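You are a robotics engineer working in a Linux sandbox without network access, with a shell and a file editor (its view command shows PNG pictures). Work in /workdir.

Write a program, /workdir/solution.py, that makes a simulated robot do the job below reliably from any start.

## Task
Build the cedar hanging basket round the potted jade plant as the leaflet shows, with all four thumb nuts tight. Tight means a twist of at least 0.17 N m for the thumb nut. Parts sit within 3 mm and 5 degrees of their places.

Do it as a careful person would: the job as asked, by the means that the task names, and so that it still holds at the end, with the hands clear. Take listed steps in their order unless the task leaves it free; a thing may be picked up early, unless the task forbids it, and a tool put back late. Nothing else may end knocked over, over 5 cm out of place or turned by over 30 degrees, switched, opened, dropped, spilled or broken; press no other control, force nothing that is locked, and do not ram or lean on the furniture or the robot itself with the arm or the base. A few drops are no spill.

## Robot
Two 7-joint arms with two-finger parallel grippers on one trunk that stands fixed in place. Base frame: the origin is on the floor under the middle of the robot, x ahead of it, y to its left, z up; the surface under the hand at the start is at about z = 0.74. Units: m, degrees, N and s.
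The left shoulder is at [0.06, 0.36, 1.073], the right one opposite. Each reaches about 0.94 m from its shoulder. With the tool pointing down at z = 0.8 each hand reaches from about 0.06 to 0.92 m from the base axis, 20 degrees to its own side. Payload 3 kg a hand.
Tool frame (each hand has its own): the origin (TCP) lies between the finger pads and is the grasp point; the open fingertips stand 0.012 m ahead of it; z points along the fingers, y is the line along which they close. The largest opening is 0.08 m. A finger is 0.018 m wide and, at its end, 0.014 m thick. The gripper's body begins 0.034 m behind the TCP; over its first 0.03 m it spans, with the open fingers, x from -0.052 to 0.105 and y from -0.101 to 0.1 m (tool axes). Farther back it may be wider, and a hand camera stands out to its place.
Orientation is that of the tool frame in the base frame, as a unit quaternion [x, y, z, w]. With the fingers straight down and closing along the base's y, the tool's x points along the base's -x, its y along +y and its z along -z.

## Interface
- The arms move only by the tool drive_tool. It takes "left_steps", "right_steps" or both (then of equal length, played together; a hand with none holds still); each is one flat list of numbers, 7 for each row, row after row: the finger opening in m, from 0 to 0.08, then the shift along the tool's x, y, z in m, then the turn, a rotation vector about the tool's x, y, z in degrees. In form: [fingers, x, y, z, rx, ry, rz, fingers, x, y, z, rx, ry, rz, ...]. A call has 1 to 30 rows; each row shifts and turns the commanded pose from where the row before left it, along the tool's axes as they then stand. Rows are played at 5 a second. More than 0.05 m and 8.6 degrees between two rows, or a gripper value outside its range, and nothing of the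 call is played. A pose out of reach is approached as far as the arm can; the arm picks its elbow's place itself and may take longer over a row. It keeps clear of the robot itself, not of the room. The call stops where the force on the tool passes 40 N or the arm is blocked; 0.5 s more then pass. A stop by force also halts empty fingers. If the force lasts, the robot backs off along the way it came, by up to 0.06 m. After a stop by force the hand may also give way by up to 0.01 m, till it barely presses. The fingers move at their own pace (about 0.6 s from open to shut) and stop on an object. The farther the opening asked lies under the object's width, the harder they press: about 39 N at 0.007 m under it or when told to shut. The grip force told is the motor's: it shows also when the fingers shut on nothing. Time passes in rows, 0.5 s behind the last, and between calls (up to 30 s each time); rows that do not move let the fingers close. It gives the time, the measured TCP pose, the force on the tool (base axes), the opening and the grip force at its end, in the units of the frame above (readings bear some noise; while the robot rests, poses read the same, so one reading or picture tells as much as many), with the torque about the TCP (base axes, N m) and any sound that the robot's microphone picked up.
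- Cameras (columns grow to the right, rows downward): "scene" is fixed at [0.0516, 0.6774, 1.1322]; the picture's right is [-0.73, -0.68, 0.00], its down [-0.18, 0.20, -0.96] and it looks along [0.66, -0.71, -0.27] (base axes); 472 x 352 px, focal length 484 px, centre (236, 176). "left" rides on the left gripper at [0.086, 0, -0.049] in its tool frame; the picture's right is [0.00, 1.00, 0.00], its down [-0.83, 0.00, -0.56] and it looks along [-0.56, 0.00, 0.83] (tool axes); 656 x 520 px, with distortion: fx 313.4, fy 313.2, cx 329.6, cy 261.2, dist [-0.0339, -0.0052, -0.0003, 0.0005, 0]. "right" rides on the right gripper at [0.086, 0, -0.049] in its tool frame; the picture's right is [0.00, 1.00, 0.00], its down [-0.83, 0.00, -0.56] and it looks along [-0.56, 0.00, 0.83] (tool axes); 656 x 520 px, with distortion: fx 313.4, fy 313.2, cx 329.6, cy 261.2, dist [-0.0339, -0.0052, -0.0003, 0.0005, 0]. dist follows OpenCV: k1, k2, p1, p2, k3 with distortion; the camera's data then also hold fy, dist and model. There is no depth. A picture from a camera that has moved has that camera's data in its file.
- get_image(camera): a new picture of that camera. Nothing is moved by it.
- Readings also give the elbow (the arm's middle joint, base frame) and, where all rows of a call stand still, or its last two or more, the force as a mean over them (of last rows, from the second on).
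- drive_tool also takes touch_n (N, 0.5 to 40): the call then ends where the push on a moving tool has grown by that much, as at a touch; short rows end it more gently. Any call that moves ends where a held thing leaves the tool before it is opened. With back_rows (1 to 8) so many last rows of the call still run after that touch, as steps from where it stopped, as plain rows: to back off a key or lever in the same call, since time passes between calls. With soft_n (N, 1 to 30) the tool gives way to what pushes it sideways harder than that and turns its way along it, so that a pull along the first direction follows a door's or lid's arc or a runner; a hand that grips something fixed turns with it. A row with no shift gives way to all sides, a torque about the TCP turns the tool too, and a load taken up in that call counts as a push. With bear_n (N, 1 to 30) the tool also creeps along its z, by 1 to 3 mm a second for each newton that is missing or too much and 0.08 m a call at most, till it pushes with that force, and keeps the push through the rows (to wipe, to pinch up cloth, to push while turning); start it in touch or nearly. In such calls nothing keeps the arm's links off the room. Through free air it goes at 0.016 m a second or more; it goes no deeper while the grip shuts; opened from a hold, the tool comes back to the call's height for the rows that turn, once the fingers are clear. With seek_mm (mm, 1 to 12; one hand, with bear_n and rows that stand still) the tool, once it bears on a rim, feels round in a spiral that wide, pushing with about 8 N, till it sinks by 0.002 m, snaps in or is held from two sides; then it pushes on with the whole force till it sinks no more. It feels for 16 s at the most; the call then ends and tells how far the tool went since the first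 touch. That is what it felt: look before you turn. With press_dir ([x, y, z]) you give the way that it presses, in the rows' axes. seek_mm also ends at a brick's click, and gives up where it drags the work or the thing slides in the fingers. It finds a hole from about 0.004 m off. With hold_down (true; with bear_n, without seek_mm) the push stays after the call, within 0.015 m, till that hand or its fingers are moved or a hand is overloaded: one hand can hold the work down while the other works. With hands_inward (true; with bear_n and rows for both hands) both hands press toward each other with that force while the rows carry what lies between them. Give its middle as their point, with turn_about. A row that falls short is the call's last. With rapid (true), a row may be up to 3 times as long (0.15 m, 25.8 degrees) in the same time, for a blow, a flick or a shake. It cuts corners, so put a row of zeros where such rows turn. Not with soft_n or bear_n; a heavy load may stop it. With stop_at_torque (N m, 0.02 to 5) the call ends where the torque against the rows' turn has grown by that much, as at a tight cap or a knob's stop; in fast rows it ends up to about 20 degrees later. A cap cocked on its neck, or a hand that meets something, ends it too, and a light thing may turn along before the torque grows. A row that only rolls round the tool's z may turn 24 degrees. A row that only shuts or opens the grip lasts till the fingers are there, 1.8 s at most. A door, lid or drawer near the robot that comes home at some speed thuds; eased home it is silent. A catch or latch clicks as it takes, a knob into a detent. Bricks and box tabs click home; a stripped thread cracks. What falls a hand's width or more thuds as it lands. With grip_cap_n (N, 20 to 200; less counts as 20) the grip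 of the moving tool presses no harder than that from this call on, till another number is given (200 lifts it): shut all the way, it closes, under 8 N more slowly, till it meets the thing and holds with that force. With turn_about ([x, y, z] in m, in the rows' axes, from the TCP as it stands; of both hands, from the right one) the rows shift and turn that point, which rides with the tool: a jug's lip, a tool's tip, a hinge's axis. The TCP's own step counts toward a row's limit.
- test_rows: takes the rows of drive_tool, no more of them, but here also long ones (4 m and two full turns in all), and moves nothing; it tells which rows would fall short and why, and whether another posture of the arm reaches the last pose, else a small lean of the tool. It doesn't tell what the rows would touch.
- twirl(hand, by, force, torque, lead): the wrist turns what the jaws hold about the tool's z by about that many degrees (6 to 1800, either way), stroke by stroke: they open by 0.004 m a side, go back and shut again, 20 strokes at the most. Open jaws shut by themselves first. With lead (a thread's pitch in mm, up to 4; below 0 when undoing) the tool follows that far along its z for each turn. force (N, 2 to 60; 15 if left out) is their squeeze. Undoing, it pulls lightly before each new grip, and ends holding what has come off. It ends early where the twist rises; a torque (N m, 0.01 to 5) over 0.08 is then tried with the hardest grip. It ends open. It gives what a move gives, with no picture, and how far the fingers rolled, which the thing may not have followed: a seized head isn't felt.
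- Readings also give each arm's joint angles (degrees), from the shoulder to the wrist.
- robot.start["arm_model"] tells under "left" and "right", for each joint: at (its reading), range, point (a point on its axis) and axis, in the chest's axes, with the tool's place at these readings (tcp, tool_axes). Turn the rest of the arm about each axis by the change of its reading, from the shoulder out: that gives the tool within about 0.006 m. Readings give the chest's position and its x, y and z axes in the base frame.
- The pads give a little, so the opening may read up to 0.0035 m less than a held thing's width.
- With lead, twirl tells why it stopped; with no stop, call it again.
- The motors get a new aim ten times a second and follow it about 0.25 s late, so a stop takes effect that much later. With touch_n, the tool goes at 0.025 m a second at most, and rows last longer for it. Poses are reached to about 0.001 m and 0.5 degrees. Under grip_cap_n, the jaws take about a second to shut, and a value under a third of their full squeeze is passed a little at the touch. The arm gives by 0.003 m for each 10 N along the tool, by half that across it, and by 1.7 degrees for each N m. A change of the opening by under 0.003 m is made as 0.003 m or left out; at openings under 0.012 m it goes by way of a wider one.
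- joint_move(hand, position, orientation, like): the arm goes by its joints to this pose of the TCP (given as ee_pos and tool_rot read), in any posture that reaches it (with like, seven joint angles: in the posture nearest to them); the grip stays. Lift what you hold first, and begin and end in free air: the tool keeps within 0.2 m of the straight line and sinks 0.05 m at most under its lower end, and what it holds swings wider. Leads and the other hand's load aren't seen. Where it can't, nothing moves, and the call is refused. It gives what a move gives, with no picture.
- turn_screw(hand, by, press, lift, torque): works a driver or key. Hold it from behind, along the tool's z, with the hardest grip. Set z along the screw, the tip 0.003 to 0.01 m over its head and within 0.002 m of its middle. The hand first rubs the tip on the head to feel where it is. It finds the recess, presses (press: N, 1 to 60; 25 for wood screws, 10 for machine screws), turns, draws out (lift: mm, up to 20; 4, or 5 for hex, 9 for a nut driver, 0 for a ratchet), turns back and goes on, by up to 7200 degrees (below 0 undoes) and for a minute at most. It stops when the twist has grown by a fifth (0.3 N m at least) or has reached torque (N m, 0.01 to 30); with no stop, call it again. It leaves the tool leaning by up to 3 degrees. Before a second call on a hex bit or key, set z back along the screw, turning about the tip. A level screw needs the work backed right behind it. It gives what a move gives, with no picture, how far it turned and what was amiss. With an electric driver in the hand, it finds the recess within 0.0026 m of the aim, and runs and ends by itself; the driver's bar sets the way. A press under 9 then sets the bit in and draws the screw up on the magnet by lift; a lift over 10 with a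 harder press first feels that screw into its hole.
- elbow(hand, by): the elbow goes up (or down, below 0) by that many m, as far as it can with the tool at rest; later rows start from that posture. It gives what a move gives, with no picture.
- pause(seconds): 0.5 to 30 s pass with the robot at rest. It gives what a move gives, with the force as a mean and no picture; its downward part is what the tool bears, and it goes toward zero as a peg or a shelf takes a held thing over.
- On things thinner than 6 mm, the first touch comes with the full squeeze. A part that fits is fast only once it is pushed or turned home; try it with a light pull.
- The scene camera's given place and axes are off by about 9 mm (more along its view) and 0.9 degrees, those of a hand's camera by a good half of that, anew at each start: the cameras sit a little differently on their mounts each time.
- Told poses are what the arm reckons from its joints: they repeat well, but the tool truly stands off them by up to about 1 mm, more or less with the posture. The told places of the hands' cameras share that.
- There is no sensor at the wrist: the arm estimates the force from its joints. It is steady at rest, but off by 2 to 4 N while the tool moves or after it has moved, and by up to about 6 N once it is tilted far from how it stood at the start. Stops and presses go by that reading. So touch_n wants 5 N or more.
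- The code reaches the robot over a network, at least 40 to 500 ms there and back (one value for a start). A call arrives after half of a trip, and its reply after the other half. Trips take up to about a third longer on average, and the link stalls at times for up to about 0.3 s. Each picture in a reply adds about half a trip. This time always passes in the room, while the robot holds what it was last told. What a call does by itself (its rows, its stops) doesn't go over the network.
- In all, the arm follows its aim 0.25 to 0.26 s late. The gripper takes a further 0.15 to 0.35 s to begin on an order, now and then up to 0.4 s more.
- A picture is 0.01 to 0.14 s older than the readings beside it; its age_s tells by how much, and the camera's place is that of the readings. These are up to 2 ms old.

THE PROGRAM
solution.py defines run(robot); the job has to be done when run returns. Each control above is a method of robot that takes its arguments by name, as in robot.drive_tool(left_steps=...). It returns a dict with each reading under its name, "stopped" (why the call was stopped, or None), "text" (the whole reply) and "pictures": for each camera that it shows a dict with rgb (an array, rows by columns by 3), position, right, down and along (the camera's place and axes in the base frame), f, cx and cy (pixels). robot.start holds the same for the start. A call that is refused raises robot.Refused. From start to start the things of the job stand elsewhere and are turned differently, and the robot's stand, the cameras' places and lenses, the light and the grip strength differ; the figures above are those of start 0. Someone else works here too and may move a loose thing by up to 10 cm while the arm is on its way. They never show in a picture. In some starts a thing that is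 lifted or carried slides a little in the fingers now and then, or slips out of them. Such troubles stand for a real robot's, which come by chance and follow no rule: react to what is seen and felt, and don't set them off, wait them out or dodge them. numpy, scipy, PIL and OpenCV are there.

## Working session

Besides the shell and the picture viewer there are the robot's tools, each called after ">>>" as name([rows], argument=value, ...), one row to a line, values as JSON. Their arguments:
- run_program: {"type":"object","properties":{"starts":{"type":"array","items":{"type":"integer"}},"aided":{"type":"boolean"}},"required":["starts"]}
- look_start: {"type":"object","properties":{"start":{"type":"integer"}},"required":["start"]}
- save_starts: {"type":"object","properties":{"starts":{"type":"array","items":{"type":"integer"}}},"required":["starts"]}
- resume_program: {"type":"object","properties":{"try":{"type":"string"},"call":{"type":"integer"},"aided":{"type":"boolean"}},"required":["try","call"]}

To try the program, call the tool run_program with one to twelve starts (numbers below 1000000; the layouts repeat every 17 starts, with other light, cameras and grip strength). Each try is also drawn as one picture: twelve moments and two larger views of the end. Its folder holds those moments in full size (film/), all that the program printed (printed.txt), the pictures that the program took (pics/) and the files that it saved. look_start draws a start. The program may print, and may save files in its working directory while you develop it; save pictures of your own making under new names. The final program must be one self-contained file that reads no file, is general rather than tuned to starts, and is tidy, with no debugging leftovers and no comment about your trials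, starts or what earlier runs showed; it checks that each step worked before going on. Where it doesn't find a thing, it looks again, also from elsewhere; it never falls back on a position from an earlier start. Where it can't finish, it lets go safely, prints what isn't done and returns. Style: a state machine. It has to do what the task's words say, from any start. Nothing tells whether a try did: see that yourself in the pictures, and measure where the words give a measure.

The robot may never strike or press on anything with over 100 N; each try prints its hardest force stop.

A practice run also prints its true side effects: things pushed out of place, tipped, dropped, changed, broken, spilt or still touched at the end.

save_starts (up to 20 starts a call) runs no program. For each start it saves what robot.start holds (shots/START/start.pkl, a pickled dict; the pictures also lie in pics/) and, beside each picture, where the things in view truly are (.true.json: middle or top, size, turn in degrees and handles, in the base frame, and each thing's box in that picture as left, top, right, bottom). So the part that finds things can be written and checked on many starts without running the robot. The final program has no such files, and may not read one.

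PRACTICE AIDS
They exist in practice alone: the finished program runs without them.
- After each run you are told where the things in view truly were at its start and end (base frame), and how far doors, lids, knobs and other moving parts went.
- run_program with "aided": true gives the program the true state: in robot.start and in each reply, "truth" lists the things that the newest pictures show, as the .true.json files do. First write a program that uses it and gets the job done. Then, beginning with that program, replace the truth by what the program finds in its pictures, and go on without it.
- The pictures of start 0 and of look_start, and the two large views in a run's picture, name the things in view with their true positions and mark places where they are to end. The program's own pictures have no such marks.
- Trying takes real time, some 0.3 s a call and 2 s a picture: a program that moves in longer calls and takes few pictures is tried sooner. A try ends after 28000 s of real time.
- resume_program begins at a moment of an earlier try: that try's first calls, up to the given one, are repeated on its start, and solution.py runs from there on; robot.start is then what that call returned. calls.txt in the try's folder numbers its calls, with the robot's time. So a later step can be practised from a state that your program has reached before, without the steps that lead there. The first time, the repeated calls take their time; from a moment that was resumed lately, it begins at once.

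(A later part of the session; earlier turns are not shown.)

```bash
cd /workdir && sed -n 140,300p src/30_skills.py; sed -n 20,180p src/40_job.py
```

```text
    def perform(self, move):
        """Carries out a move that prepares the building."""
        if move.grip.use in (Use.SLIDE, Use.TUG):
            self.slide(move)
        elif move.grip.use is Use.RAKE:
            self.rake(move)
        else:
            self.take(move)
            self.set_down(move.arm, move.goal, move.grip.opening)

    def slide(self, move):
        arm, floor = move.arm, move.thing
        self.reach_for(move)
        self.grasp(arm, move.grip.width)
        hold = floor.pose.inverse() @ arm.aim
        way = [pose @ hold for pose in (self.world.sweep(move.goal) if move.grip.use is Use.SLIDE else (floor.pose, move.goal))]
        arrived = arm.play([pose for a, b in zip(way, way[1:]) for pose in arm.chain.path(a, b, 0.016, 4.0)] + way[-1:] * 2)
        floor.pose = flat_pose(*(arm.pose @ hold.inverse()).p[:2], self.world.level, (arm.pose @ hold.inverse()).yaw)
        self.let_go(arm, move.grip.opening)
        self.locate(floor, [arm.look()])
        if not arrived:
            raise Trouble("the basket stuck on its way")
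        self.world.goal = None

    def rake(self, move):
        """Draws a slat nearer. The hand leaves by the way it came, since the wrist may be bent back there."""
        arm, slat = move.arm, move.thing
        shift = at_height(move.goal.p - slat.pose.p, 0)
        self.reach_for(move)
        start = arm.aim
        arm.move(start.shifted(shift), step=0.005, rest=1, touch_n=15)
        slat.pose, pivot = slat.pose.shifted(shift - 0.003 * unit(shift)), Pose(arm.pose.p)
        arm.go(start, start.raised(HOVER), start.raised(HOVER).shifted(shift), step=0.015)
        view = arm.look()
        arm.go(start.raised(HOVER))
        poses = [pivot @ flat_pose(0, 0, 0, turn) @ pivot.inverse() @ slat.pose for turn in range(-30, 31, 5)]
        if not Finder([view], self.world.level).place(slat, poses, self.world.standing, 0.45):
            raise Trouble("the slat is not where it should be")

    # ------------------------------------------------------------ building parts in

    def line_up(self, arm, seat):
        """Brings the load to just above the rods' tips, over its seat (a pose in the floor's frame).

        Returns the level shift that is still to be made on the way down.
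        """
        load, floor = arm.load, self.world.floor
        leads, tolerance = LEADS[load.shape]
        entry = seat.raised(ROD_TOP - seat.p[2] - load.shape.low[2])
        self.travel(arm, self.world.outlook(arm, self.tool_for(arm, (floor.pose @ entry).raised(0.015))))
        views = []
        for attempt in range(5):
            if attempt:
                tool = self.tool_for(arm, self.corrected(load, (floor.pose @ entry).raised(0.004)))
                arm.go(tool.raised(0.01), tool, step=0.02)
            views = views[:1] + [self.watch(arm)]
            self.locate(floor, views, KNOWN, "steel" if load.shape is NUT else None)
            misses = ((floor.pose @ entry)(leads) - load.pose(leads)) * (1, 1, 0)
            if attempt and np.linalg.norm(misses, axis=1).max() < tolerance:
                break
        return 0.6 * misses.mean(0)

    @staticmethod
    def corrected(load, goal):
        """The goal, but with as much of the load's present turn as is too small for the wrist to set right."""
        twist = load.pose.twist_to(goal)
        twist[3:5] *= np.degrees(np.linalg.norm(twist[3:5])) > 0.8
        twist[5] *= load.shape is not NUT and abs(np.degrees(twist[5])) > 0.25
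        return load.pose.nudged(twist)

    def enter(self, arm, seat):
        """Lines the load up and lowers it past the rods' tips. If it catches, lifts it again and returns False."""
        miss = self.line_up(arm, seat)
        held, start = arm.load.place, arm.aim
        free = arm.move(start.shifted(miss - 0.014 * UP), step=0.002, rest=3, touch_n=9)
        self.watch(arm)
        if free and held.gap(arm.load.place)[1] < 2.0:
            return True
        arm.go(start.raised(0.01), step=0.005)
        return False

    def lower(self, arm, goal, wiggle):
        """Lowers the load into its seat; with a wiggle, after lifting and turning it a little. False if it sticks."""
        part = arm.load
        if wiggle:
            arm.move(arm.aim.raised(0.005), step=0.002, rest=3)
            self.watch(arm)
            arm.move(self.tool_for(arm, Pose(at_height(goal.p, part.pose.p[2] + 0.002), spin("z", wiggle) @ goal.R)), rest=2)
        for above, step in ((0.004, 0.005), (-0.001, 0.002)):
            drop = goal.p[2] + above - part.pose.p[2]
            if drop < 0 and not arm.move(arm.aim.raised(drop), step=step, rest=2, touch_n=9):
                break
        return part.pose.p[2] - goal.p[2] < 0.005

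    def build_in(self, move):
        """Takes a slat, the plant or the hanger and lowers it into its seat."""
        arm, part, floor = move.arm, move.thing, self.world.floor
        seat = floor.pose.inverse() @ move.goal
        self.take(move)
        if not any(self.enter(arm, seat) for _ in range(3)):
            raise Trouble("the %s catches on its way in" % part.shape.name)
        if not any(self.lower(arm, floor.pose @ seat, wiggle) for wiggle in (0, 0.5, -0.5)):
            raise Trouble("the %s sticks above its seat" % part.shape.name)
        hold = part.place.inverse()
        self.let_go(arm, move.grip.opening)
        part.pose = flat_pose(*part.pose.p[:2], (floor.pose @ seat).p[2], part.pose.yaw)
        self.inspect(arm, part)
        if part.shape is PLANT:
            self.centre(move._replace(grip=move.grip._replace(pose=Pose(move.grip.pose.p, hold.R))), seat)
        if not self.world.settle(part):
            raise Trouble("the %s does not sit in its seat" % part.shape.name)

    def inspect(self, arm, part):
        """Measures the basket and a part that was just put into it, in one picture."""
        view = arm.look()
        self.locate(self.world.floor, [view], KNOWN)
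        self.locate(part, [view], KNOWN if part.shape is PLANT else SEATED)

    def measure_leaves(self, arm, plant):
        """Measures the plant's yaw in a picture from right above it."""
        axes = tool_axes(arm.pose.yaw + 180, 20)
        self.travel(arm, Pose(plant.pose.p + 0.34 * UP - axes @ arm.lens.mount.p, axes))
        view = arm.look()
        offsets = np.arange(0.008, 0.027, 0.001)[:, None, None] * circle(UP, 180)
        yaw = leaf_yaw(offsets, view.sample("green", view.project(plant.pose.p + 0.13 * UP + offsets)))
        plant.pose = Pose(plant.pose.p, spin("z", plant.pose.yaw + wrap(yaw - plant.pose.yaw, 180)))

    def centre(self, move, seat):
        """The ring leaves the pot more play than its place allows: this sets it right, by its trunk."""
        arm, plant, grip = move.arm, move.thing, move.grip
        lead = np.zeros(6)
        for attempt in range(4):
            self.measure_leaves(arm, plant)
            miss = plant.pose.twist_to(self.world.floor.pose @ seat) * (1, 1, 0, 0, 0, 1)
            if np.linalg.norm(miss[:2]) < 0.0013 and abs(np.degrees(miss[5])) < 2.5:
                break
            lead += 0.7 * miss * (attempt > 0)
            start, end = plant.pose @ grip.pose, plant.pose.nudged(miss + lead) @ grip.pose
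            arm.go(start.raised(HOVER))
            arm.go(start, step=0.01)
            self.grasp(arm, grip.width)
            arm.move(start.raised(0.004), end.raised(0.004), end, step=0.002, turn=2.0, rest=2, touch_n=12)
            self.let_go(arm, grip.opening)
            plant.pose = plant.pose.nudged(miss)
            self.inspect(arm, plant)

    def start_nut(self, move):
        """Takes a nut and sets it on its rod."""
        arm, nut, floor = move.arm, move.thing, self.world.floor
        seat = floor.pose.inverse() @ move.goal
        self.take(move)
        miss = self.line_up(arm, seat)
        depth = (floor.pose @ seat).p[2] + THREAD_LENGTH - nut.pose.p[2]
        arm.move(arm.aim.shifted(at_height(miss, depth - 0.001)), step=0.0015, rest=2, touch_n=7)
        if nut.pose.p[2] - (floor.pose @ seat).p[2] > THREAD_LENGTH + 0.0025:
            arm.play([arm.aim] * 2, bear_n=8, seek_mm=3, press_dir=[float(v) for v in -UP @ arm.pose.R])
            arm.aim = arm.pose
        self.watch(arm)
        if nut.pose.p[2] - (floor.pose @ seat).p[2] > THREAD_LENGTH + 0.0025:
            raise Trouble("the nut did not go onto its rod")
    SURVEY = "find the parts"
    UPRIGHT = "turn fallen parts the right way up"
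    SITE = "bring the basket's floor within reach"
    SLATS = "stack the slats"
    PLANT = "set the plant in the ring"
    HANGER = "put the hanger on the rods"
    NUTS = "put the nuts on and tighten them"
    CHECK = "check the basket"
    RECOVER = "free the hands"
    STOP = "stand clear"
    DONE = "done"


class Job:
    """The state machine. Each state is a method of its name that returns the next state."""

    def __init__(self, robot):
        self.robot = robot
        self.arms = [Arm(robot, name) for name in HANDS]
        self.world = self.hands = None
        self.troubles, self.searches, self.astray = 0, 0, []

    def run(self, state=State.SURVEY):
        steps = 0
        while state is not State.DONE:
            steps += 1
            state = State.STOP if steps > MOST_STEPS else state
            try:
                state = getattr(self, state.name.lower())()
            except (Trouble, self.robot.Refused) as trouble:
                print("Trouble (%s): %s" % (state.value, trouble))
                self.troubles += 1
                if state is State.STOP or self.troubles >= MOST_TROUBLES or self.searches >= MOST_SEARCHES:
                    state = State.DONE if state is State.STOP else State.STOP
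                else:
                    state = State.UPRIGHT if isinstance(trouble, Surprise) else State.RECOVER

    def look_round(self, arm):
        """One hand's views of the table; after each trouble from slightly other places."""
        lift = max([thing.cloud[:, 2].max() - 0.99 for thing in self.world.things] + [0.0]) if self.world else 0.0
        aside = min(0.015 * self.troubles, 0.04) * heading(137.5 * self.troubles)
        poses = [arm.chain.within(Pose(aside + (x, y, z + lift), tool_axes(yaw, pitch)))
                 for x, y, z, yaw, pitch in SURVEY[arm.name]]
        views = []
        arm.opening = OPEN
        for pose in poses:
            if self.world:
                self.hands.travel(arm, pose)
            else:
                arm.cruise(pose)
            views.append(arm.look())
        return views

    def survey(self):
        views, levels = [], []
        for arm, other in zip(self.arms, self.arms[::-1]):
            if not self.world:
                other.cruise(Pose(at_height(other.pose.p, 1.12), other.pose.R), other.parking)
                arm.go(Pose(at_height(arm.pose.p, 1.08), arm.pose.R))
            own = self.look_round(arm)
            levels.append(self.world.level if self.world else calibrate(arm.lens, own, NOMINAL_LEVEL))
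            views += own
        if None in levels:
            raise Trouble("the cameras could not be calibrated")
        finder = Finder(views, float(np.mean(levels)))
        things = finder.kit(self.world.things if self.world else [])
        missing = [shape.name for shape in KIT if lacking(shape, things)]
        self.searches = self.searches + 1 if missing else 0
        if missing:
            raise Trouble("not found: " + ", ".join(missing))
        if self.world:
            self.world.things = things
            for thing in sorted(things, key=lambda thing: thing.pose.p[2]):
                if thing.loose:
                    self.world.settle(thing)
        else:
            self.world = World(self.arms, finder.level, things, *finder.surroundings(things))
            self.hands = Hands(self.world)
        return State.UPRIGHT

    def upright(self):
        things = self.world.things
        fallen = list(filter(self.world.perched, things)) or [thing for thing in things if not thing.upright]
        if not fallen:
            return State.SITE
        self.hands.perform(self.world.toward_upright(fallen[0]))
        return State.UPRIGHT

    def site(self):
        move = self.world.toward_site()
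        if move is None:
            return State.SLATS
        self.hands.perform(move)
        return State.SITE

    def build(self, shape, state, following):
        """One move toward building in all parts of a kind."""
        if not self.world.loose(shape):
            return following
        move, direct = self.world.toward(self.world.loose(shape), self.world.seat_goals(shape))
        (self.hands.build_in if direct else self.hands.perform)(move)
        return state

    def slats(self):
        return self.build(SLAT, State.SLATS, State.PLANT)

    def plant(self):
        return self.build(PLANT, State.PLANT, State.HANGER)

    def hanger(self):
        return self.build(HANGER, State.HANGER, State.NUTS)

    def nuts(self):
        world = self.world
        slack = [nut for nut in world.built(NUT) if nut not in world.tight]
        if slack:
            self.hands.tighten(slack[0])
        elif world.loose(NUT):
            move, direct = world.toward(world.loose(NUT), world.nut_goals(*world.next_rod()))
            (self.hands.start_nut if direct else self.hands.perform)(move)
        else:
            return State.CHECK
        return State.NUTS

    def check(self):
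        world = self.world
        views = [self.hands.overview(arm) for arm in self.arms]
        self.hands.locate(world.floor, views, KNOWN)
        self.astray = [part for part in world.built() if not world.stays(part, views)]
        return State.STOP

    def recover(self):
        for arm in self.arms if self.world else []:
            self.hands.free(arm)
        return State.SURVEY

    def stop(self):
        for lack in self.lacks():
            print("Not done:", lack)
        for arm in self.arms if self.world else []:
            if arm.load or arm.opening == 0:
                self.hands.free(arm)
            self.hands.park(arm)
        return State.DONE

    def lacks(self):
        if not self.world:
            return ["the parts were not found, so nothing is built"]
        counts = [(len(self.world.loose(shape)), shape.name, "not built in") for shape in SEATS]
        counts.append((KIT[NUT] - len(self.world.tight), NUT.name, "not tight"))
        counts += [(1, part.shape.name, "not seen in its place") for part in self.astray]
        return ["%d x %s %s" % count for count in counts if count[0]]


def run(robot):
    Job(robot).run()
```

```bash
cd /workdir && sed -n 340,380p src/30_skills.py; cat src/16_fit.py; sed -n 1,95p src/22_room.py; cat src/x_drop.py; cat devw.py | head -50
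```

```text
        above, nut.place = nut.place.p[2] - seat.p[2], Pose(seat.p)
        if above > 0.003:
            raise Trouble("the nut is stuck above its seat")
        world.tight.append(nut)

    def overview(self, arm):
        """A picture of the whole basket from an arm's side."""
        floor = self.world.floor.pose
        yaw = bearing(floor.p - arm.chain.shoulder)
        self.travel(arm, Pose(floor.p - 0.05 * heading(yaw) + 0.37 * UP, tool_axes(yaw, 5)))
        return arm.look()

    # ------------------------------------------------------------ after trouble

    def free(self, arm):
        """Puts down what a hand still holds: on a free spot, or if that has failed, right where it is. Then raises the hand."""
        load, world = arm.load, self.world
        if load:
            arm.jaws(0.0)
            self.measure_load(arm, arm.look())
        if load and arm.width > 0.003 and not world.threaded(load):
            lay, self.lay = self.lay, None
            if lay:
                return self.put_away(arm, lay)
            arm.move(arm.aim.raised(world.level - load.cloud[:, 2].min()), step=0.005, rest=1, touch_n=6)
        if load or arm.pose.p[2] < world.level + 0.3:
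            self.let_go(arm, min(max(arm.opening, arm.width + 0.008, 0.02), OPEN))

    def put_away(self, arm, lay):
        load, opening = arm.load, min(arm.width + 0.012, OPEN)
        room = self.world.room(load)
        for spot in self.world.spots(load, False, None if Thing(load.shape, lay).upright else lay.R):
            if self.world.access(arm, self.tool_for(arm, spot.raised(0.003)), opening, room, 0.003) == []:
                arm.move(arm.aim.raised(0.02), step=0.005, rest=1)
                return self.set_down(arm, spot, opening)
        raise Trouble("there is no room to put the %s down" % load.shape.name)


# ---------------------------------------------------------------- fitting shapes to pictures

# How far a pose may give in a fit: m along and degrees about the base's axes.
ON_TABLE = (0.01, 0.01, 0, 0, 0, 6.0)
STANDING = (0.01, 0.01, 0.001, 0, 0, 6.0)
KNOWN = (0.003, 0.003, 0.001, 0, 0, 1.5)
SEATED = (0.002, 0.002, 0.002, 2.0, 2.0, 2.0)
ANYHOW = (0.01, 0.01, 0.01, 8.0, 8.0, 8.0)


def first_hits(eye, rays, things):
    """For each ray (of unit length) the depth and the material (its first word) of the first thing that it meets."""
    depth, material = np.full(len(rays), np.inf), np.full(len(rays), "", "U8")
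    for thing in things:
        offset = thing.middle - eye
        near = np.flatnonzero(offset @ offset - (rays @ offset) ** 2 < thing.shape.radius ** 2)
        if len(near):
            own_eye, own_rays = thing.pose.inverse()(eye), rays[near] @ thing.pose.R + 1e-12
            for part in thing.shape.solids:
                hit = part.depth(own_eye, own_rays)
                closer = hit < depth[near]
                depth[near[closer]], material[near[closer]] = hit[closer], part.material.split()[0]
    return depth, material


class Edges:
    """The outline of a thing where a view can show it, and how far off it the picture's own edges lie."""

    def __init__(self, thing, view, scene, reach, material, pivot):
        eye, pose = view.camera.p, thing.pose
        on_end = thing.shape is SLAT and abs(pose.R[2, 0]) > 0.9      # then the light shines through its holes
        parts = [part for part in (thing.shape.solids if on_end else thing.shape.marks) if material in (None, part.material)]
        outlines = [part.outline(pose.inverse()(eye)) for part in parts]
        points, along, outward = (np.vstack(column) @ pose.R.T for column in zip(*outlines))
        points = points + pose.p
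        material = np.repeat([part.material for part in parts], [len(outline[0]) for outline in outlines])
        pixels = view.project(points)
        slopes = (view.project(points + 1e-4 * np.eye(3)[:, None]) - pixels) / 1e-4
        normals = unit(np.einsum("ni,inj->nj", along, slopes))[:, ::-1] * [1, -1]
        normals *= np.where(np.einsum("ni,inj,nj->n", outward, slopes, normals) < 0, -1, 1)[:, None]
        distance = np.linalg.norm(points - eye, axis=1)
        light = np.where(np.isin(material, ("wood", "brass")), view.sample("red", (pixels - 2.5 * normals)[None])[0] / 110, 1)
        keep = np.flatnonzero((view.sample("open", pixels[None])[0] > 0.99) & (light > 0.28))
        beside = pixels[keep] + np.where(np.isin(material[keep], ("hole", "soil")), 0, 2.0)[:, None] * normals[keep]
        depth, behind = first_hits(eye, unit(view.rays(beside)), [thing] + view.held + [t for t in scene if t is not thing])
        keep = keep[(depth > distance[keep] - 0.002) & (behind != material[keep])]
        self.material, self.pixels, self.normals = material[keep], pixels[keep], normals[keep]
        self.scale = view.focal[0] / distance[keep]
        slope = np.einsum("inj,nj->ni", slopes[:, keep], self.normals)
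        self.jacobian = np.hstack([slope, np.cross(points[keep] - pivot, slope)])
        self.shift = np.full(len(keep), np.nan)
        for name in np.unique(self.material):
            rows = self.material == name
            spans, (chart, least) = np.clip(reach * self.scale[rows], 2.0, 30.0), CONTRASTS[name]
            least = least * np.clip(light[keep][rows], 0.45, 1)[:, None]
            self.shift[rows] = strongest_step(view, chart, least, self.pixels[rows], self.normals[rows], spans)


def strongest_step(view, name, least, pixels, normals, spans):
    """How far along each normal (pixels) a map steps down by at least `least`; NaN where it doesn't."""
    steps = np.arange(-np.ceil(spans.max()) - 2, np.ceil(spans.max()) + 2.1, 0.5)
    line = pixels[:, None] + steps[:, None] * normals[:, None]
    drop = ndimage.correlate1d(view.sample(name, line) / least, [0.25, 0.4, 0.35, 0, -0.35, -0.4, -0.25], 1)
    shown = ndimage.minimum_filter1d(view.sample("open", line), 7, 1) > 0.99
    peak = shown & (drop > 1) & (drop >= ndimage.maximum_filter1d(drop, 3, 1)) & (np.abs(steps) <= spans[:, None])
    worth = np.where(peak, drop * np.exp(-(steps / spans[:, None]) ** 2), 0)
    best = np.clip(worth.argmax(1), 1, len(steps) - 2)
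    before, top, after = (drop[np.arange(len(best)), best + k] for k in (-1, 0, 1))
    fine = 0.25 * (before - after) / np.minimum(before - 2 * top + after, -1e-6)
    return np.where(peak.any(1), steps[best] + fine, np.nan)


def fit(thing, views, scene=(), give=ON_TABLE, reaches=(0.006, 0.003, 0.0015), material=None, frame=None, riders=()):
    """Moves a thing's pose till its outline lies on the edges in the views; it gives along and about `frame`.

    Returns the share of the visible outline that found an edge, and the number of visible outline points.
    """
    frame = frame or Pose(thing.pose.p)
    give = np.kron(np.eye(2), frame.R) * np.r_[give[:3], np.radians(give[3:])]
    give[:3] += np.cross(give[3:].T, thing.pose.p - frame.p).T
    moved, share, count = np.zeros(6), 0.0, 0
    for reach in reaches:
        edges = [Edges(part, view, scene, reach, material, thing.pose.p) for view in views for part in (thing, *riders)]
        shift, scale = (np.concatenate([getattr(e, name) for e in edges] + [[]]) for name in ("shift", "scale"))
        found, count = np.isfinite(shift), len(shift)
        if found.sum() < 6:
            return 0.0, count
        jacobian = np.vstack([e.jacobian for e in edges])[found] @ give
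        shift, scale = shift[found], scale[found]
        step = np.zeros(6)
        for slack in np.geomspace(0.6, 0.15, 6):
            weight = 1 / (1 + ((jacobian @ step - shift) / np.maximum(0.6, slack * reach * scale)) ** 2)
            step = np.linalg.solve(jacobian.T * weight @ jacobian + np.eye(6), jacobian.T * weight @ shift - moved)
        thing.pose, moved = thing.pose.nudged(give @ step), moved + step
        share = np.sum(np.abs(jacobian @ step - shift) < np.maximum(1.2, 0.001 * scale)) / count
    return share, count


def best_views(thing, views, count=6):
    """The views that show most of a thing, and largest."""
    def worth(view):
        points = thing.pose(thing.shape.cloud[::max(1, len(thing.shape.cloud) // 60)])
        return view.at("open", points).mean() ** 2 / np.linalg.norm(view.camera.p - thing.middle)
    return [view for view in sorted(views, key=worth, reverse=True)[:count] if worth(view) > 0.1]


# ---------------------------------------------------------------- room for the hand

class Hull:
    """Boxes (low and high corner), or the upright cylinders in them, that want a margin of free room."""

    def __init__(self, boxes, margin, rounded=False):
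        low, high = np.moveaxis(np.array(boxes, float), 1, 0)
        self.middles, self.halves, self.rounded = (low + high) / 2, (high - low) / 2 + margin, rounded
        self.corners = (self.middles + self.halves * (2 * np.array(list(np.ndindex(2, 2, 2)))[:, None] - 1)).reshape(-1, 3)
        self.middle = (self.corners.min(0) + self.corners.max(0)) / 2
        self.radius = np.linalg.norm(self.corners - self.middle, axis=1).max()

    def gaps(self, points):
        offsets = np.abs(np.ascontiguousarray(points.T)[:, None] - self.middles.T[..., None])
        if self.rounded:
            offsets[:2] = np.sqrt(offsets[0] ** 2 + offsets[1] ** 2)
        return (offsets - self.halves.T[..., None]).max(0).min(0)


# In the tool's frame: the gripper's body, the box and the camera on it, and the last two links.
PALM = Hull([((-0.021, -0.102, -0.075), (0.021, 0.102, -0.034)), ((-0.033, -0.102, -0.105), (0.033, 0.102, -0.075)),
             ((-0.053, -0.018, -0.079), (-0.02, 0.018, -0.045)), ((0.02, -0.012, -0.105), (0.05, 0.012, -0.083)),
             ((0.05, -0.012, -0.095), (0.075, 0.012, -0.07)), ((0.071, -0.016, -0.09), (0.113, 0.016, -0.059)),
             ((0.08, -0.016, -0.06), (0.103, 0.016, -0.05))], 0.003)
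FLANGE = Hull([((-0.044, -0.044, -0.265), (0.044, 0.044, -0.105)), ((-0.088, -0.088, -0.155), (0.088, 0.088, -0.113)),
               ((-0.056, -0.056, -0.265), (0.056, 0.056, -0.155))], 0.005, rounded=True)
# In the wrist's frame: x toward the elbow, z along the wrist's hinge toward the robot's middle.
WRIST = Hull([((-r, -r, -0.045), (r, r, z)) for r, z in ((0.053, 0.1), (0.046, 0.115), (0.036, 0.125), (0.022, 0.131))],
             0.01, rounded=True)
FOREARM = Hull([((0.02, -0.05, 0.03), (0.12, 0.05, 0.11)), ((0.02, -0.035, 0.11), (0.12, 0.035, 0.13)),
                ((0.12, -0.055, -0.055), (0.22, 0.055, 0.1)),
                ((0.22, -0.06, -0.06), (0.39, 0.06, 0.06))], 0.01)


@lru_cache(64)
def fingers(opening):
    return Hull(finger_boxes(opening), 0.001)


def hand_hulls(tool, opening):
    """The frames and hulls of a hand at a tool pose."""
    return [(tool, fingers(opening)), (tool, PALM), (tool, FLANGE)]


def link_hulls(arm, tool):
    wrist = arm.chain.posture(tool).wrist
    return [(wrist, WRIST), (wrist, FOREARM)]


def arm_hulls(arm, tool, opening):
    return hand_hulls(tool, opening) + link_hulls(arm, tool)


def approach_hulls(arm, tool, opening):
    """The arm at a tool pose, and the hand on its way down there."""
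    return arm_hulls(arm, tool, opening) + [hull for z in (0.02, 0.05) for hull in hand_hulls(tool.raised(z), opening)]


def thing_hull(shape, pose, margin=0.0):
    """A thing's box, with a margin at its sides."""
    return [(pose, Hull([(shape.low - (margin, margin, -0.004), shape.high + (margin, margin, 0))], 0.0))]


class Room:
    """The points of some things and of the fixed surroundings, above a table."""
    SIGHT = 0.03

    def __init__(self, things, fixed, level):
        clouds = [thing.cloud for thing in things] + [fixed]
        self.things, self.level = things, level
        self.points = np.vstack(clouds)
        self.columns, self.squares = self.points.T.copy(), (self.points ** 2).sum(1)
        self.owners = np.repeat(np.arange(len(clouds)), [len(cloud) for cloud in clouds])

    def gaps(self, hulls):
        """The gap from the hulls to each thing, then to the fixed surroundings, then to the table."""
        gaps = np.full(len(self.things) + 2, self.SIGHT)
        for frame, hull in hulls:
            middle = frame(hull.middle)
            near = np.flatnonzero(self.squares - 2 * middle @ self.columns < (hull.radius + self.SIGHT) ** 2 - middle @ middle)
            if len(near):
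                np.minimum.at(gaps, self.owners[near], hull.gaps((self.points[near] - frame.p) @ frame.R))
            gaps[-1] = min(gaps[-1], frame(hull.corners)[:, 2].min() - self.level)
        return gaps

    def clear(self, hulls, margin=0.0):
        gaps = self.gaps(hulls)
        return gaps[:-1].min() > margin and gaps[-1] > 0

    def in_the_way(self, hulls, margin=0.0):
        """The loose things that the hulls meet; None if they meet what can't be moved."""
        gaps = self.gaps(hulls)
        met = [thing for thing, gap in zip(self.things, gaps) if gap <= margin]


# development only: forces drops, skips the tightening
_RNG = []; _DUE = [None]
DROP_P = {"slat": 0.35, "nut": 0.45, "plant": 0.5, "hanger": 0.5}
_take = Hands.take
def _take2(self, move):
    if not _RNG: _RNG.append(np.random.default_rng(int(1e4 * abs(self.world.things[3].pose.p[0])) + _CALLS[0]))
    _DUE[0] = None; _take(self, move)
    if _RNG[0].random() < DROP_P[move.thing.shape.name]:
        _DUE[0] = _CLOCK[0] + _RNG[0].uniform(1.5, 12.5)
Hands.take = _take2
_getattr = _Counted.__getattr__
def _getattr2(self, name):
    call = _getattr(self, name)
    if name != "drive_tool": return call
    def drive(**k):
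        key = next(x for x in k if x.endswith("_steps")); arm = next(a for a in _JOB[0].arms if key.startswith(a.name))
        rows = np.array(k[key]).reshape(-1, 7)
        if not (_DUE[0] and arm.load): return call(**k)
        i = max(0, int((_DUE[0] - _CLOCK[0]) / 0.2))
        if i >= len(rows) or rows[:, 0].max() > 0: return call(**k)
        _DUE[0] = None; rows = rows[:i + 3]; rows[i:, 0] = arm.width + 0.006
        call(**{key: [float(v) for v in rows.ravel()]})
        r = dict(call(**{key: [0.0] * 14})); r["stopped"] = "FORCED drop"
        return r
    return drive
_Counted.__getattr__ = _getattr2
Hands.tighten = lambda self, nut: self.world.tight.append(nut)
MOST_SEARCHES = 2
from dev import *
SH={s.name:s for s in KIT}
def restore(path):
    d=pickle.load(open(path,"rb"))
    class R: start=d["start"]
    arms=[Arm(R,h) for h in HANDS]
    for a,(p,R_,o,mp,mR,ta,b) in zip(arms,d["arms"]): a.aim=a.pose=Pose(p,R_); a.opening=a.width=o
    things=[Thing(SH[n],Pose(p,R_)) for n,p,R_,_,_ in d["things"]]
    W=World(arms,d["level"],things,np.unpackbits(d["free"])[:GRID[...,0].size].reshape(GRID.shape[:2])>0,d["fixed"].astype(float))
    for t,x in zip(things,d["things"]): t.base=W.floor if x[3] else None
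    return W
```

```bash
cd /workdir && for d in runs/0{2[0-9],3[0-9]}*; do [ -f $d/log.txt ] || continue; n=$(grep -c "^ *[0-9.]* \(PERFORM\|BUILD_IN\|START_NUT\)" $d/log.txt); echo "$d lifts $n plant $(grep -c '\(PERFORM\|BUILD_IN\) .* plant' $d/log.txt) hanger $(grep -c '\(PERFORM\|BUILD_IN\) .* hanger' $d/log.txt) end $(tail -1 $d/log.txt | cut -c1-8)"; awk '/PERFORM|BUILD_IN|START_NUT/{m=$2" "$4" "$5} /TROUBLE/{sub(/\|.*/,""); if ($0 !~ /not found/) print "     ", m, "::", substr($0,1,110)}' $d/log.txt; done 2>/dev/null | head -150
```

```text
runs/020_start37 lifts 1 plant 1 hanger 0 end   577.6 
      BUILD_IN BUILD plant ::   572.5 TROUBLE the plant does not sit in its seat 
runs/021_start37 lifts 2 plant 1 hanger 1 end   619.8 
      BUILD_IN BUILD hanger ::   615.1 TROUBLE the hanger does not sit in its seat 
runs/022_start37 lifts 4 plant 0 hanger 1 end  1148.8 
      START_NUT BUILD nut ::  1143.5 TROUBLE the floor is not where it should be 
runs/023_start37 lifts 1 plant 0 hanger 0 end  1197.7 
runs/024_start37 lifts 1 plant 0 hanger 0 end  1324.4 
runs/025_start37 lifts 5 plant 0 hanger 0 end  1477.0 
      PERFORM BUILD nut ::  1356.5 TROUBLE the nut is not where it should be 
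      START_NUT BUILD nut ::  1475.3 TROUBLE the left hand fell short 
      START_NUT BUILD nut ::  1477.0 TROUBLE the left hand fell short 
runs/026_start0 lifts 15 plant 1 hanger 1 end  1232.4 
      START_NUT BUILD nut ::   759.3 TROUBLE the floor is not where it should be 
runs/026_start10 lifts 23 plant 1 hanger 2 end  1822.0 
      BUILD_IN BUILD slat ::   326.9 TROUBLE the slat stuck above its seat 
      START_NUT BUILD nut ::   882.9 TROUBLE the left hand was stopped: stopped in row 3 (left hand): the arm was blocked (forearm on somet
      START_NUT BUILD nut ::  1005.7 TROUBLE the left hand was stopped: stopped in row 2 (left hand): the arm was blocked (forearm on somet
      START_NUT BUILD nut ::  1442.7 TROUBLE the left hand was stopped: stopped in row 7 (left hand): the arm was blocked (forearm on somet
      START_NUT BUILD nut ::  1560.3 TROUBLE the left hand was stopped: stopped in row 3 (left hand): the arm was blocked (forearm on somet
      START_NUT BUILD nut ::  1678.3 TROUBLE the left hand was stopped: stopped in row 2 (left hand): the arm was blocked (forearm on somet
      START_NUT BUILD nut ::  1800.9 TROUBLE the left hand was stopped: stopped in row 2 (left hand): the arm was blocked (forearm on somet
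runs/026_start11 lifts 25 plant 1 hanger 1 end  2049.8 
      START_NUT BUILD nut ::  1417.1 TROUBLE the floor is not where it should be 
      START_NUT BUILD nut ::  1534.7 TROUBLE the left hand fell short 
      START_NUT BUILD nut ::  1539.4 TROUBLE the left hand was stopped: stopped in row 4 (left hand): the arm was blocked (forearm on somet
      START_NUT BUILD nut ::  1660.7 TROUBLE the floor is not where it should be 
      START_NUT BUILD nut ::  1781.7 TROUBLE the floor is not where it should be 
      START_NUT BUILD nut ::  1905.0 TROUBLE the floor is not where it should be 
      START_NUT BUILD nut ::  2028.1 TROUBLE the floor is not where it should be 
runs/026_start9 lifts 17 plant 1 hanger 1 end   684.2 
      PERFORM BUILD nut ::   147.0 TROUBLE the left hand was stopped: stopped in row 7 (left hand): the held thing left the tool; the com
      PERFORM BUILD nut ::   281.9 TROUBLE the right hand was stopped: stopped in row 7 (right hand): the held thing left the tool; the c
      PERFORM BUILD nut ::   289.8 TROUBLE the right hand was stopped: stopped in row 14 (right hand): the arm was blocked; the commanded
      PERFORM BUILD nut ::   291.5 TROUBLE the right hand was stopped: stopped in row 2 (right hand): the arm was blocked (forearm on som
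      PERFORM BUILD nut ::   293.4 TROUBLE the right hand was stopped: stopped in row 2 (right hand): the arm was blocked; the commanded 
      PERFORM BUILD nut ::   295.3 TROUBLE the right hand was stopped: stopped in row 3 (right hand): the arm was blocked; the commanded 
      BUILD_IN BUILD hanger ::   679.4 TROUBLE the way to the hanger is not free 
runs/027_start9 lifts 0 plant 0 hanger 0 end    58.2 
runs/028_start10 lifts 0 plant 0 hanger 0 end  1093.8 
runs/029_start0 lifts 23 plant 1 hanger 1 end  1236.9 
      PERFORM BUILD slat ::   124.4 TROUBLE the right hand was stopped: stopped in row 6 (right hand): the held thing left the tool; the c
      BUILD_IN BUILD slat ::   421.1 TROUBLE the left hand was stopped: stopped in row 8 (left hand): the held thing left the tool; the com
      BUILD_IN BUILD slat ::   620.5 TROUBLE the slat has slid in the hand 
      BUILD_IN BUILD slat ::   726.9 TROUBLE the left hand was stopped: stopped in row 5 (left hand): the held thing left the tool; the com
      PERFORM CARRY slat ::   848.0 TROUBLE the slat is not where it should be 
      START_NUT BUILD nut ::  1111.2 TROUBLE the nut has slid in the hand 
      START_NUT BUILD nut ::  1218.6 TROUBLE the nut has slid in the hand 
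runs/029_start10 lifts 7 plant 0 hanger 0 end   811.9 
      BUILD_IN BUILD slat ::   234.2 TROUBLE the left hand was stopped: stopped in row 18 (left hand): the held thing left the tool; the co
      BUILD_IN BUILD slat ::   555.0 TROUBLE the left hand was stopped: stopped in row 7 (left hand): the held thing left the tool; the com
runs/029_start11 lifts 18 plant 1 hanger 1 end  1781.0 
      PERFORM CARRY slat ::   201.1 TROUBLE the left hand was stopped: stopped in row 9 (left hand): the held thing left the tool; the com
runs/029_start15 lifts 21 plant 2 hanger 1 end  1785.9 
      START_NUT BUILD nut ::  1457.6 TROUBLE the nut is not where it should be 
runs/029_start8 lifts 24 plant 1 hanger 1 end  1940.7 
      PERFORM RAKE slat ::   510.7 TROUBLE no way to take the slat 
runs/029_start9 lifts 23 plant 1 hanger 1 end  2063.8 
      PERFORM BUILD nut ::   123.3 TROUBLE the nut is not where it should be 
      PERFORM BUILD nut ::   268.7 TROUBLE the left hand was stopped: stopped in row 6 (left hand): the held thing left the tool; the com
      BUILD_IN BUILD slat ::   494.4 TROUBLE the slat has slid in the hand 
      START_NUT BUILD nut ::  1118.4 TROUBLE the nut has slid in the hand 
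runs/030_start1 lifts 20 plant 1 hanger 2 end  1032.5 
      BUILD_IN BUILD slat ::   411.3 TROUBLE the left hand was stopped: FORCED drop 
      BUILD_IN BUILD hanger ::   609.1 TROUBLE the right hand was stopped: FORCED drop 
      BUILD_IN BUILD hanger ::   705.5 TROUBLE the right hand was stopped: FORCED drop 
      START_NUT BUILD nut ::   867.9 TROUBLE the left hand was stopped: FORCED drop 
runs/030_start2 lifts 18 plant 3 hanger 3 end  1002.4 
      BUILD_IN BUILD slat ::   287.1 TROUBLE the slat has slid in the hand 
      BUILD_IN BUILD plant ::   490.4 TROUBLE the plant has slid in the hand 
      BUILD_IN BUILD hanger ::   675.4 TROUBLE the right hand was stopped: FORCED drop 
      BUILD_IN BUILD hanger ::   770.9 TROUBLE the right hand was stopped: FORCED drop 
      START_NUT BUILD nut ::   911.7 TROUBLE the left hand was stopped: FORCED drop 
      START_NUT BUILD nut ::   917.6 TROUBLE the left hand was stopped: stopped in row 3 (left hand): the force on the tool passed its limi
      START_NUT BUILD nut ::   921.8 TROUBLE the left hand was stopped: stopped in row 5 (left hand): the force on the tool passed its limi
      START_NUT BUILD nut ::   926.1 TROUBLE the left hand was stopped: stopped in row 5 (left hand): the force on the tool passed its limi
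      START_NUT BUILD nut ::   930.3 TROUBLE the left hand was stopped: stopped in row 5 (left hand): the force on the tool passed its limi
      START_NUT BUILD nut ::   934.4 TROUBLE the left hand was stopped: stopped in row 5 (left hand): the force on the tool passed its limi
      START_NUT BUILD nut ::   938.6 TROUBLE the left hand was stopped: stopped in row 5 (left hand): the force on the tool passed its limi
      START_NUT BUILD nut ::   942.7 TROUBLE the left hand was stopped: stopped in row 4 (left hand): the force on the tool passed its limi
      START_NUT BUILD nut ::   946.9 TROUBLE the left hand was stopped: stopped in row 5 (left hand): the force on the tool passed its limi
      START_NUT BUILD nut ::   951.2 TROUBLE the left hand was stopped: stopped in row 5 (left hand): the force on the tool passed its limi
      START_NUT BUILD nut ::   955.3 TROUBLE the left hand was stopped: stopped in row 4 (left hand): the force on the tool passed its limi
      START_NUT BUILD nut ::   959.8 TROUBLE the left hand was stopped: stopped in row 5 (left hand): the force on the tool passed its limi
      START_NUT BUILD nut ::   964.1 TROUBLE the left hand was stopped: stopped in row 5 (left hand): the force on the tool passed its limi
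      START_NUT BUILD nut ::   968.4 TROUBLE the left hand was stopped: stopped in row 5 (left hand): the force on the tool passed its limi
      START_NUT BUILD nut ::   972.6 TROUBLE the left hand was stopped: stopped in row 5 (left hand): the force on the tool passed its limi
      START_NUT BUILD nut ::   976.8 TROUBLE the left hand was stopped: stopped in row 5 (left hand): the force on the tool passed its limi
      START_NUT BUILD nut ::   980.9 TROUBLE the left hand was stopped: stopped in row 5 (left hand): the force on the tool passed its limi
      START_NUT BUILD nut ::   985.2 TROUBLE the left hand was stopped: stopped in row 5 (left hand): the force on the tool passed its limi
      START_NUT BUILD nut ::   989.3 TROUBLE the left hand was stopped: stopped in row 5 (left hand): the force on the tool passed its limi
      START_NUT BUILD nut ::   993.8 TROUBLE the left hand was stopped: stopped in row 5 (left hand): the force on the tool passed its limi
      START_NUT BUILD nut ::   998.0 TROUBLE the left hand was stopped: stopped in row 5 (left hand): the force on the tool passed its limi
      START_NUT BUILD nut ::  1002.4 TROUBLE the left hand was stopped: stopped in row 5 (left hand): the force on the tool passed its limi
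runs/030_start3 lifts 14 plant 0 hanger 0 end   615.6 
      PERFORM BUILD nut ::   109.8 TROUBLE the left hand was stopped: FORCED drop 
      BUILD_IN BUILD slat ::   473.6 TROUBLE the left hand was stopped: FORCED drop 
      PERFORM CARRY slat ::   612.1 TROUBLE the slat is not where it should be 
      PERFORM CARRY slat ::   615.6 TROUBLE no clear way for the right hand 
      PERFORM CARRY slat ::   615.6 TROUBLE no clear way for the right hand 
      PERFORM CARRY slat ::   615.6 TROUBLE no clear way for the right hand 
      PERFORM CARRY slat ::   615.6 TROUBLE no clear way for the right hand 
      PERFORM CARRY slat ::   615.6 TROUBLE no clear way for the right hand 
      PERFORM CARRY slat ::   615.6 TROUBLE no clear way for the right hand 
      PERFORM CARRY slat ::   615.6 TROUBLE no clear way for the right hand 
      PERFORM CARRY slat ::   615.6 TROUBLE no clear way for the right hand 
      PERFORM CARRY slat ::   615.6 TROUBLE no clear way for the right hand 
      PERFORM CARRY slat ::   615.6 TROUBLE no clear way for the right hand 
      PERFORM CARRY slat ::   615.6 TROUBLE no clear way for the right hand 
      PERFORM CARRY slat ::   615.6 TROUBLE no clear way for the right hand 
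      PERFORM CARRY slat ::   615.6 TROUBLE no clear way for the right hand 
      PERFORM CARRY slat ::   615.6 TROUBLE no clear way for the right hand 
      PERFORM CARRY slat ::   615.6 TROUBLE no clear way for the right hand 
      PERFORM CARRY slat ::   615.6 TROUBLE no clear way for the right hand 
      PERFORM CARRY slat ::   615.6 TROUBLE no clear way for the right hand 
      PERFORM CARRY slat ::   615.6 TROUBLE no clear way for the right hand 
      PERFORM CARRY slat ::   615.6 TROUBLE no clear way for the right hand 
      PERFORM CARRY slat ::   615.6 TROUBLE no clear way for the right hand 
      PERFORM CARRY slat ::   615.6 TROUBLE no clear way for the right hand 
      PERFORM CARRY slat ::   615.6 TROUBLE no clear way for the right hand 
      PERFORM CARRY slat ::   615.6 TROUBLE no clear way for the right hand 
runs/030_start4 lifts 13 plant 1 hanger 1 end   954.8 
      PERFORM BUILD nut ::   166.7 TROUBLE the right hand was stopped: FORCED drop 
      BUILD_IN BUILD slat ::   437.1 TROUBLE the slat has slid in the hand 
      BUILD_IN BUILD slat ::   556.0 TROUBLE the slat has slid in the hand 
      BUILD_IN BUILD plant ::   675.1 TROUBLE the right hand was stopped: FORCED drop 
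      BUILD_IN BUILD hanger ::   773.1 TROUBLE the right hand was stopped: FORCED drop 
runs/031_start1003 lifts 17 plant 1 hanger 1 end  1808.2 
runs/031_start1004 lifts 18 plant 1 hanger 1 end  1540.4 
runs/031_start1015 lifts 17 plant 2 hanger 1 end  1668.8 
      START_NUT BUILD nut ::  1073.2 TROUBLE the nut does not sit on its rod 
runs/031_start1016 lifts 17 plant 1 hanger 1 end  1942.5 
      PERFORM RAKE slat ::   363.4 TROUBLE the slat is not where it should be 
      START_NUT BUILD nut ::   893.6 TROUBLE the nut is not where it should be 
      START_NUT BUILD nut ::  1243.8 TROUBLE the nut is not where it should be 
runs/031_start1017 lifts 18 plant 2 hanger 1 end   975.1 
      PERFORM CARRY slat ::   191.5 TROUBLE the right hand was stopped: stopped in row 11 (right hand): the arm was blocked (forearm on so
      PERFORM CARRY slat ::   194.9 TROUBLE the right hand was stopped: stopped in row 2 (right hand): the arm was blocked (forearm on som
      PERFORM CARRY slat ::   198.7 TROUBLE the right hand was stopped: stopped in row 2 (right hand): the arm was blocked (forearm on som
      PERFORM CARRY slat ::   202.2 TROUBLE the right hand was stopped: stopped in row 3 (right hand): the arm was blocked (forearm on som
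      START_NUT BUILD nut ::   679.3 TROUBLE the right hand was stopped: stopped in row 13 (right hand): the arm was blocked (forearm on so
      START_NUT BUILD nut ::   680.3 TROUBLE there is no room to put the nut down 
      START_NUT BUILD nut ::   785.0 TROUBLE the nut lies otherwise than was thought 
      START_NUT BUILD nut ::   785.0 TROUBLE no way to turn the nut the right way up 
      START_NUT BUILD nut ::   873.9 TROUBLE no way to turn the nut the right way up 
      START_NUT BUILD nut ::   962.8 TROUBLE no way to turn the nut the right way up 
runs/031_start1019 lifts 25 plant 7 hanger 1 end  2280.6 
      PERFORM BUILD plant ::    85.6 TROUBLE the plant is not where it should be 
      BUILD_IN BUILD slat ::   271.7 TROUBLE the left hand was stopped: stopped in row 8 (left hand): the held thing left the tool; the com
      BUILD_IN BUILD plant ::   606.5 TROUBLE the hand met something on its way to the plant 
```

```bash
cd /workdir && sed -n 118,219p src/20_arm.py; sed -n 1,124p src/10_core.py | grep -n "^def \|^class \|    def \|^import\|^from"; cat res.sh; sed -n 60,133p src/15_view.py
```

```text
        way = [Pose(a.p + (b.p - a.p) * t, spin("z", yaw * t) @ rotation(lean * t) @ a.R) for t in np.arange(1, n) / n]
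        poses = [a]
        for pose in [self.within(pose) for pose in way] + [b]:
            last, parts = poses[-1], int(np.linalg.norm(pose.p - poses[-1].p) / (step + 0.005)) + 1
            poses += [last.nudged(last.twist_to(pose) * (i + 1) / parts) for i in range(parts)]
        return poses[1:]


class Arm:
    """One arm: its readings, its commanded pose, its gripper and its camera."""

    def __init__(self, robot, name):
        self.robot, self.name = robot, name
        self.side = 1.0 if name == "left" else -1.0
        start = robot.start
        chest = Pose(start["chest position"], np.array(start["chest axes"], float).T)
        self.parking = Pose([0.54, 0.5 * self.side, 1.14], DOWN)
        self.chain = Chain(start["arm_model"][name], chest, self.parking.p * (1, -1, 1))
        self.read(start)
        self.aim = self.pose
        self.opening = min(self.width, OPEN)
        self.lens = Lens(start["pictures"][name], self.pose)
        self.load = None

    def read(self, reply):
        own = self.name + "_"
        self.pose = Pose(reply[own + "ee_pos"], Rotation.from_quat(reply[own + "tool_rot"]).as_matrix())
        self.torque = np.array(reply[own + "torque"], float)
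        self.width = reply[own + "grip_width"]
        self.angles = np.array(reply[own + "joint angles"], float)
        self.stopped = reply["stopped"]

    def play(self, script, **options):
        """Plays a row for each pose or new opening of the fingers. Returns False if the robot stopped on the way."""
        for first in range(0, len(script), 30):
            rows, last = [], self.aim
            for entry in script[first:first + 30]:
                pose, self.opening = (entry, self.opening) if isinstance(entry, Pose) else (last, entry)
                step = last.inverse() @ pose
                shift, turn = np.round(step.p, 4), np.round(np.degrees(rotvec(step.R)), 2)
                rows += [self.opening, *shift, *turn]
                last = last @ Pose(shift, rotation(np.radians(turn)))
            self.read(self.robot.drive_tool(**{self.name + "_steps": [float(v) for v in rows]}, **options))
            self.aim = self.pose if self.stopped else last
            if self.stopped:
                return False
        return True

    def way(self, goals, step=0.04, turn=8.0):
        """Poses straight from goal to goal, with a still one at each corner."""
        poses = []
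        for last, goal in zip((self.aim,) + goals, goals):
            if last.gap(goal)[0] > 1e-4 or last.gap(goal)[1] > 0.02:
                poses += poses[-1:] + self.chain.path(last, goal, step, turn)
        return poses

    def move(self, *goals, step=0.04, turn=8.0, rest=0, **options):
        return self.play(self.way(goals, step, turn) + [goals[-1]] * rest, **options)

    def go(self, *goals, **options):
        """Moves through free air and comes to rest."""
        self.move(*goals, rest=3, **options)
        self.arrive(goals[-1])

    def arrive(self, goal):
        if self.stopped:
            raise Trouble("the %s hand was stopped: %s" % (self.name, self.stopped))
        self.aim = self.pose
        if self.pose.gap(goal)[0] > 0.012:
            raise Trouble("the %s hand fell short" % self.name)

    def unwind(self):
        """The upper arm winds up as the hand moves about, which swings the elbow out.
        This turns it back, unless the forearm winds up instead."""
        for _ in range(4):
            like = self.chain.unwound(self.angles)
            if abs(self.angles[2]) < 10 or abs(like[4]) > max(60, abs(self.angles[4])):
                break
            try:
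                self.read(self.robot.joint_move(hand=self.name, position=self.pose.p.tolist(), like=like.tolist(),
                                                orientation=Rotation.from_matrix(self.pose.R).as_quat().tolist()))
            except self.robot.Refused:
                break
            self.aim = self.pose

    def cruise(self, *goals):
        """Goes a long way, with stops to unwind wherever they are needed."""
        way = self.way(goals)
        while way:
            self.unwind()
            angles, count = self.angles, 0
            while count < len(way) and abs(angles[2] - self.angles[2]) < 15:
                angles, count = self.chain.follow(angles, way[count]), count + 1
            self.play(way[:count] + [way[count - 1]] * 3)
            self.arrive(way[count - 1])
            way = way[count:]

    def jaws(self, opening):
        self.play([opening] * 2)

    def look(self):
        picture = self.robot.get_image(camera=self.name)["pictures"][self.name]
10:import math
11:from collections import namedtuple
12:from enum import Enum
13:from functools import lru_cache
14:from itertools import islice, product
16:import cv2
17:import numpy as np
18:from scipy import ndimage
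19:from scipy.optimize import least_squares
20:from scipy.sparse.csgraph import dijkstra
21:from scipy.spatial.transform import Rotation
31:def spin(axis, degrees):
40:def rotation(vector):
44:def rotvec(R):
48:def wrap(degrees, period=360.0):
52:def bearing(v):
56:def heading(degrees):
60:def unit(v):
64:def cross(a, b):
68:def at_height(p, z):
72:def tool_axes(yaw, pitch=0.0):
77:class Pose:
80:    def __init__(self, p, R=None):
84:    def __matmul__(self, other):
87:    def __call__(self, points):
90:    def inverse(self):
93:    def shifted(self, shift):
96:    def raised(self, dz):
99:    def nudged(self, twist):
103:    def twist_to(self, other):
106:    def gap(self, other):
111:    def yaw(self):
115:    def tilt(self):
119:def rolled(degrees):
123:def flat_pose(x, y, z, yaw):
#!/bin/bash
# res.sh RUN CALL [extra files]: build for resuming
f=$(ls /workdir/runs/$1*/s$(printf %04d $2).pkl); echo "RESUME = \"$f\"" > /tmp/x_res.py; shift; shift; ./mk.sh /tmp/x_res.py "$@"; echo $f
        depth = np.maximum(q[..., 2], 1e-4)
        x, y = self.distort(np.clip(q[..., 0] / depth, -1.4, 1.4), np.clip(q[..., 1] / depth, -1.4, 1.4))
        return np.stack([x, y], -1) * self.focal + self.centre

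    def rays(self, pixels):
        wanted = (np.asarray(pixels, float) - self.centre) / self.focal
        flat = wanted.copy()
        for _ in range(6):
            flat += wanted - np.stack(self.distort(flat[..., 0], flat[..., 1]), -1)
        return np.concatenate([flat, np.ones_like(flat[..., :1])], -1) @ self.camera.R.T

    def on_plane(self, pixels, z):
        rays, eye = self.rays(pixels), self.camera.p
        return eye + rays * (z - eye[2]) / np.minimum(rays[..., 2:], -1e-6)

    def sample(self, name, pixels):
        """A map's values at pixel places (an array of rows by columns by 2); zero outside the picture."""
        pixels = np.asarray(pixels, np.float32)
        if not pixels.size:
            return pixels[..., 0]
        return cv2.remap(self.map(name), pixels[..., 0], pixels[..., 1], cv2.INTER_LINEAR)

    def at(self, name, points):
        return self.sample(name, self.project(points)[None])[0]

    def map(self, name):
        if name not in self.maps:
            self.maps[name] = np.ascontiguousarray(self.compute(name), np.float32)
        return self.maps[name]

    def compute(self, name):
        if name == "open":
            return self.unhidden()
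        colour = self.rgb * self.lens.balance
        if name in BLENDS:
            return colour @ np.float32(BLENDS[name])
        if name == "gold":
            return (colour[..., 1] - colour[..., 2]) / (1 + colour[..., 1] / 300)
        red, green, blue = np.moveaxis(cv2.GaussianBlur(colour, (0, 0), 0.8) + 4, -1, 0)
        ruddy, yellow = np.log(red / green), np.log(green / blue)
        if name == "wood":
            return (ruddy > 0.13) & (yellow > 0.03) & (yellow < 0.22 + 0.9 * ruddy) & (red > 30)
        if name == "brass":
            return (yellow > 0.3 + 0.9 * np.maximum(ruddy, 0)) & (ruddy > -0.12) & (red > 40)
        if name == "green":
            return (ruddy < -0.16) & (yellow > 0.08)
        grey = (np.abs(ruddy) < 0.09) & (np.abs(yellow - 0.01) < 0.11)
        level = np.median(green[grey & (self.map("open") > 0)]) if grey.mean() > 0.02 else 120.0
        if name == "table":
            return grey & (green > 0.5 * level) & (green < 1.45 * level)
        if name == "white":
            return (np.abs(ruddy) < 0.14) & (np.abs(yellow) < 0.25) & (green > min(1.3 * level, 225))
        if name == "wire":
            return np.clip(cv2.medianBlur(np.clip(red, 0, 255).astype(np.uint8), 21) / red - 1, 0, 0.6) * (ruddy < 0.15)
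        raise ValueError(name)

    def unhidden(self):
        """One where the hand's own fingers and body are not in the way."""
        mask = np.zeros(self.rgb.shape[:2], np.uint8)
        mask[3:-3, 3:-3] = 1
        for low, high in finger_boxes(self.opening) + [((-0.02, -0.1, -0.045), (0.02, 0.1, -0.032))]:
            corners = self.tool(box_surface(np.array(low) - 0.001, np.array(high) + 0.001, 0.01))
            cv2.fillConvexPoly(mask, cv2.convexHull(self.project(corners).astype(np.int32)), 0)
        return mask


def finger_boxes(opening):
    """Boxes (low and high corner, tool frame) round both fingers."""
    boxes = []
    for inner, outer, top, bottom, half in ((0.0, 0.0145, -0.006, 0.012, 0.009), (0.0, 0.02, -0.014, -0.006, 0.0095),
                                            (0.009, 0.027, -0.034, -0.014, 0.0105)):
        inner, outer = inner + opening / 2, outer + opening / 2
        boxes += [((-half, inner, top), (half, outer, bottom)), ((-half, -outer, top), (half, -inner, bottom))]
    return boxes
```

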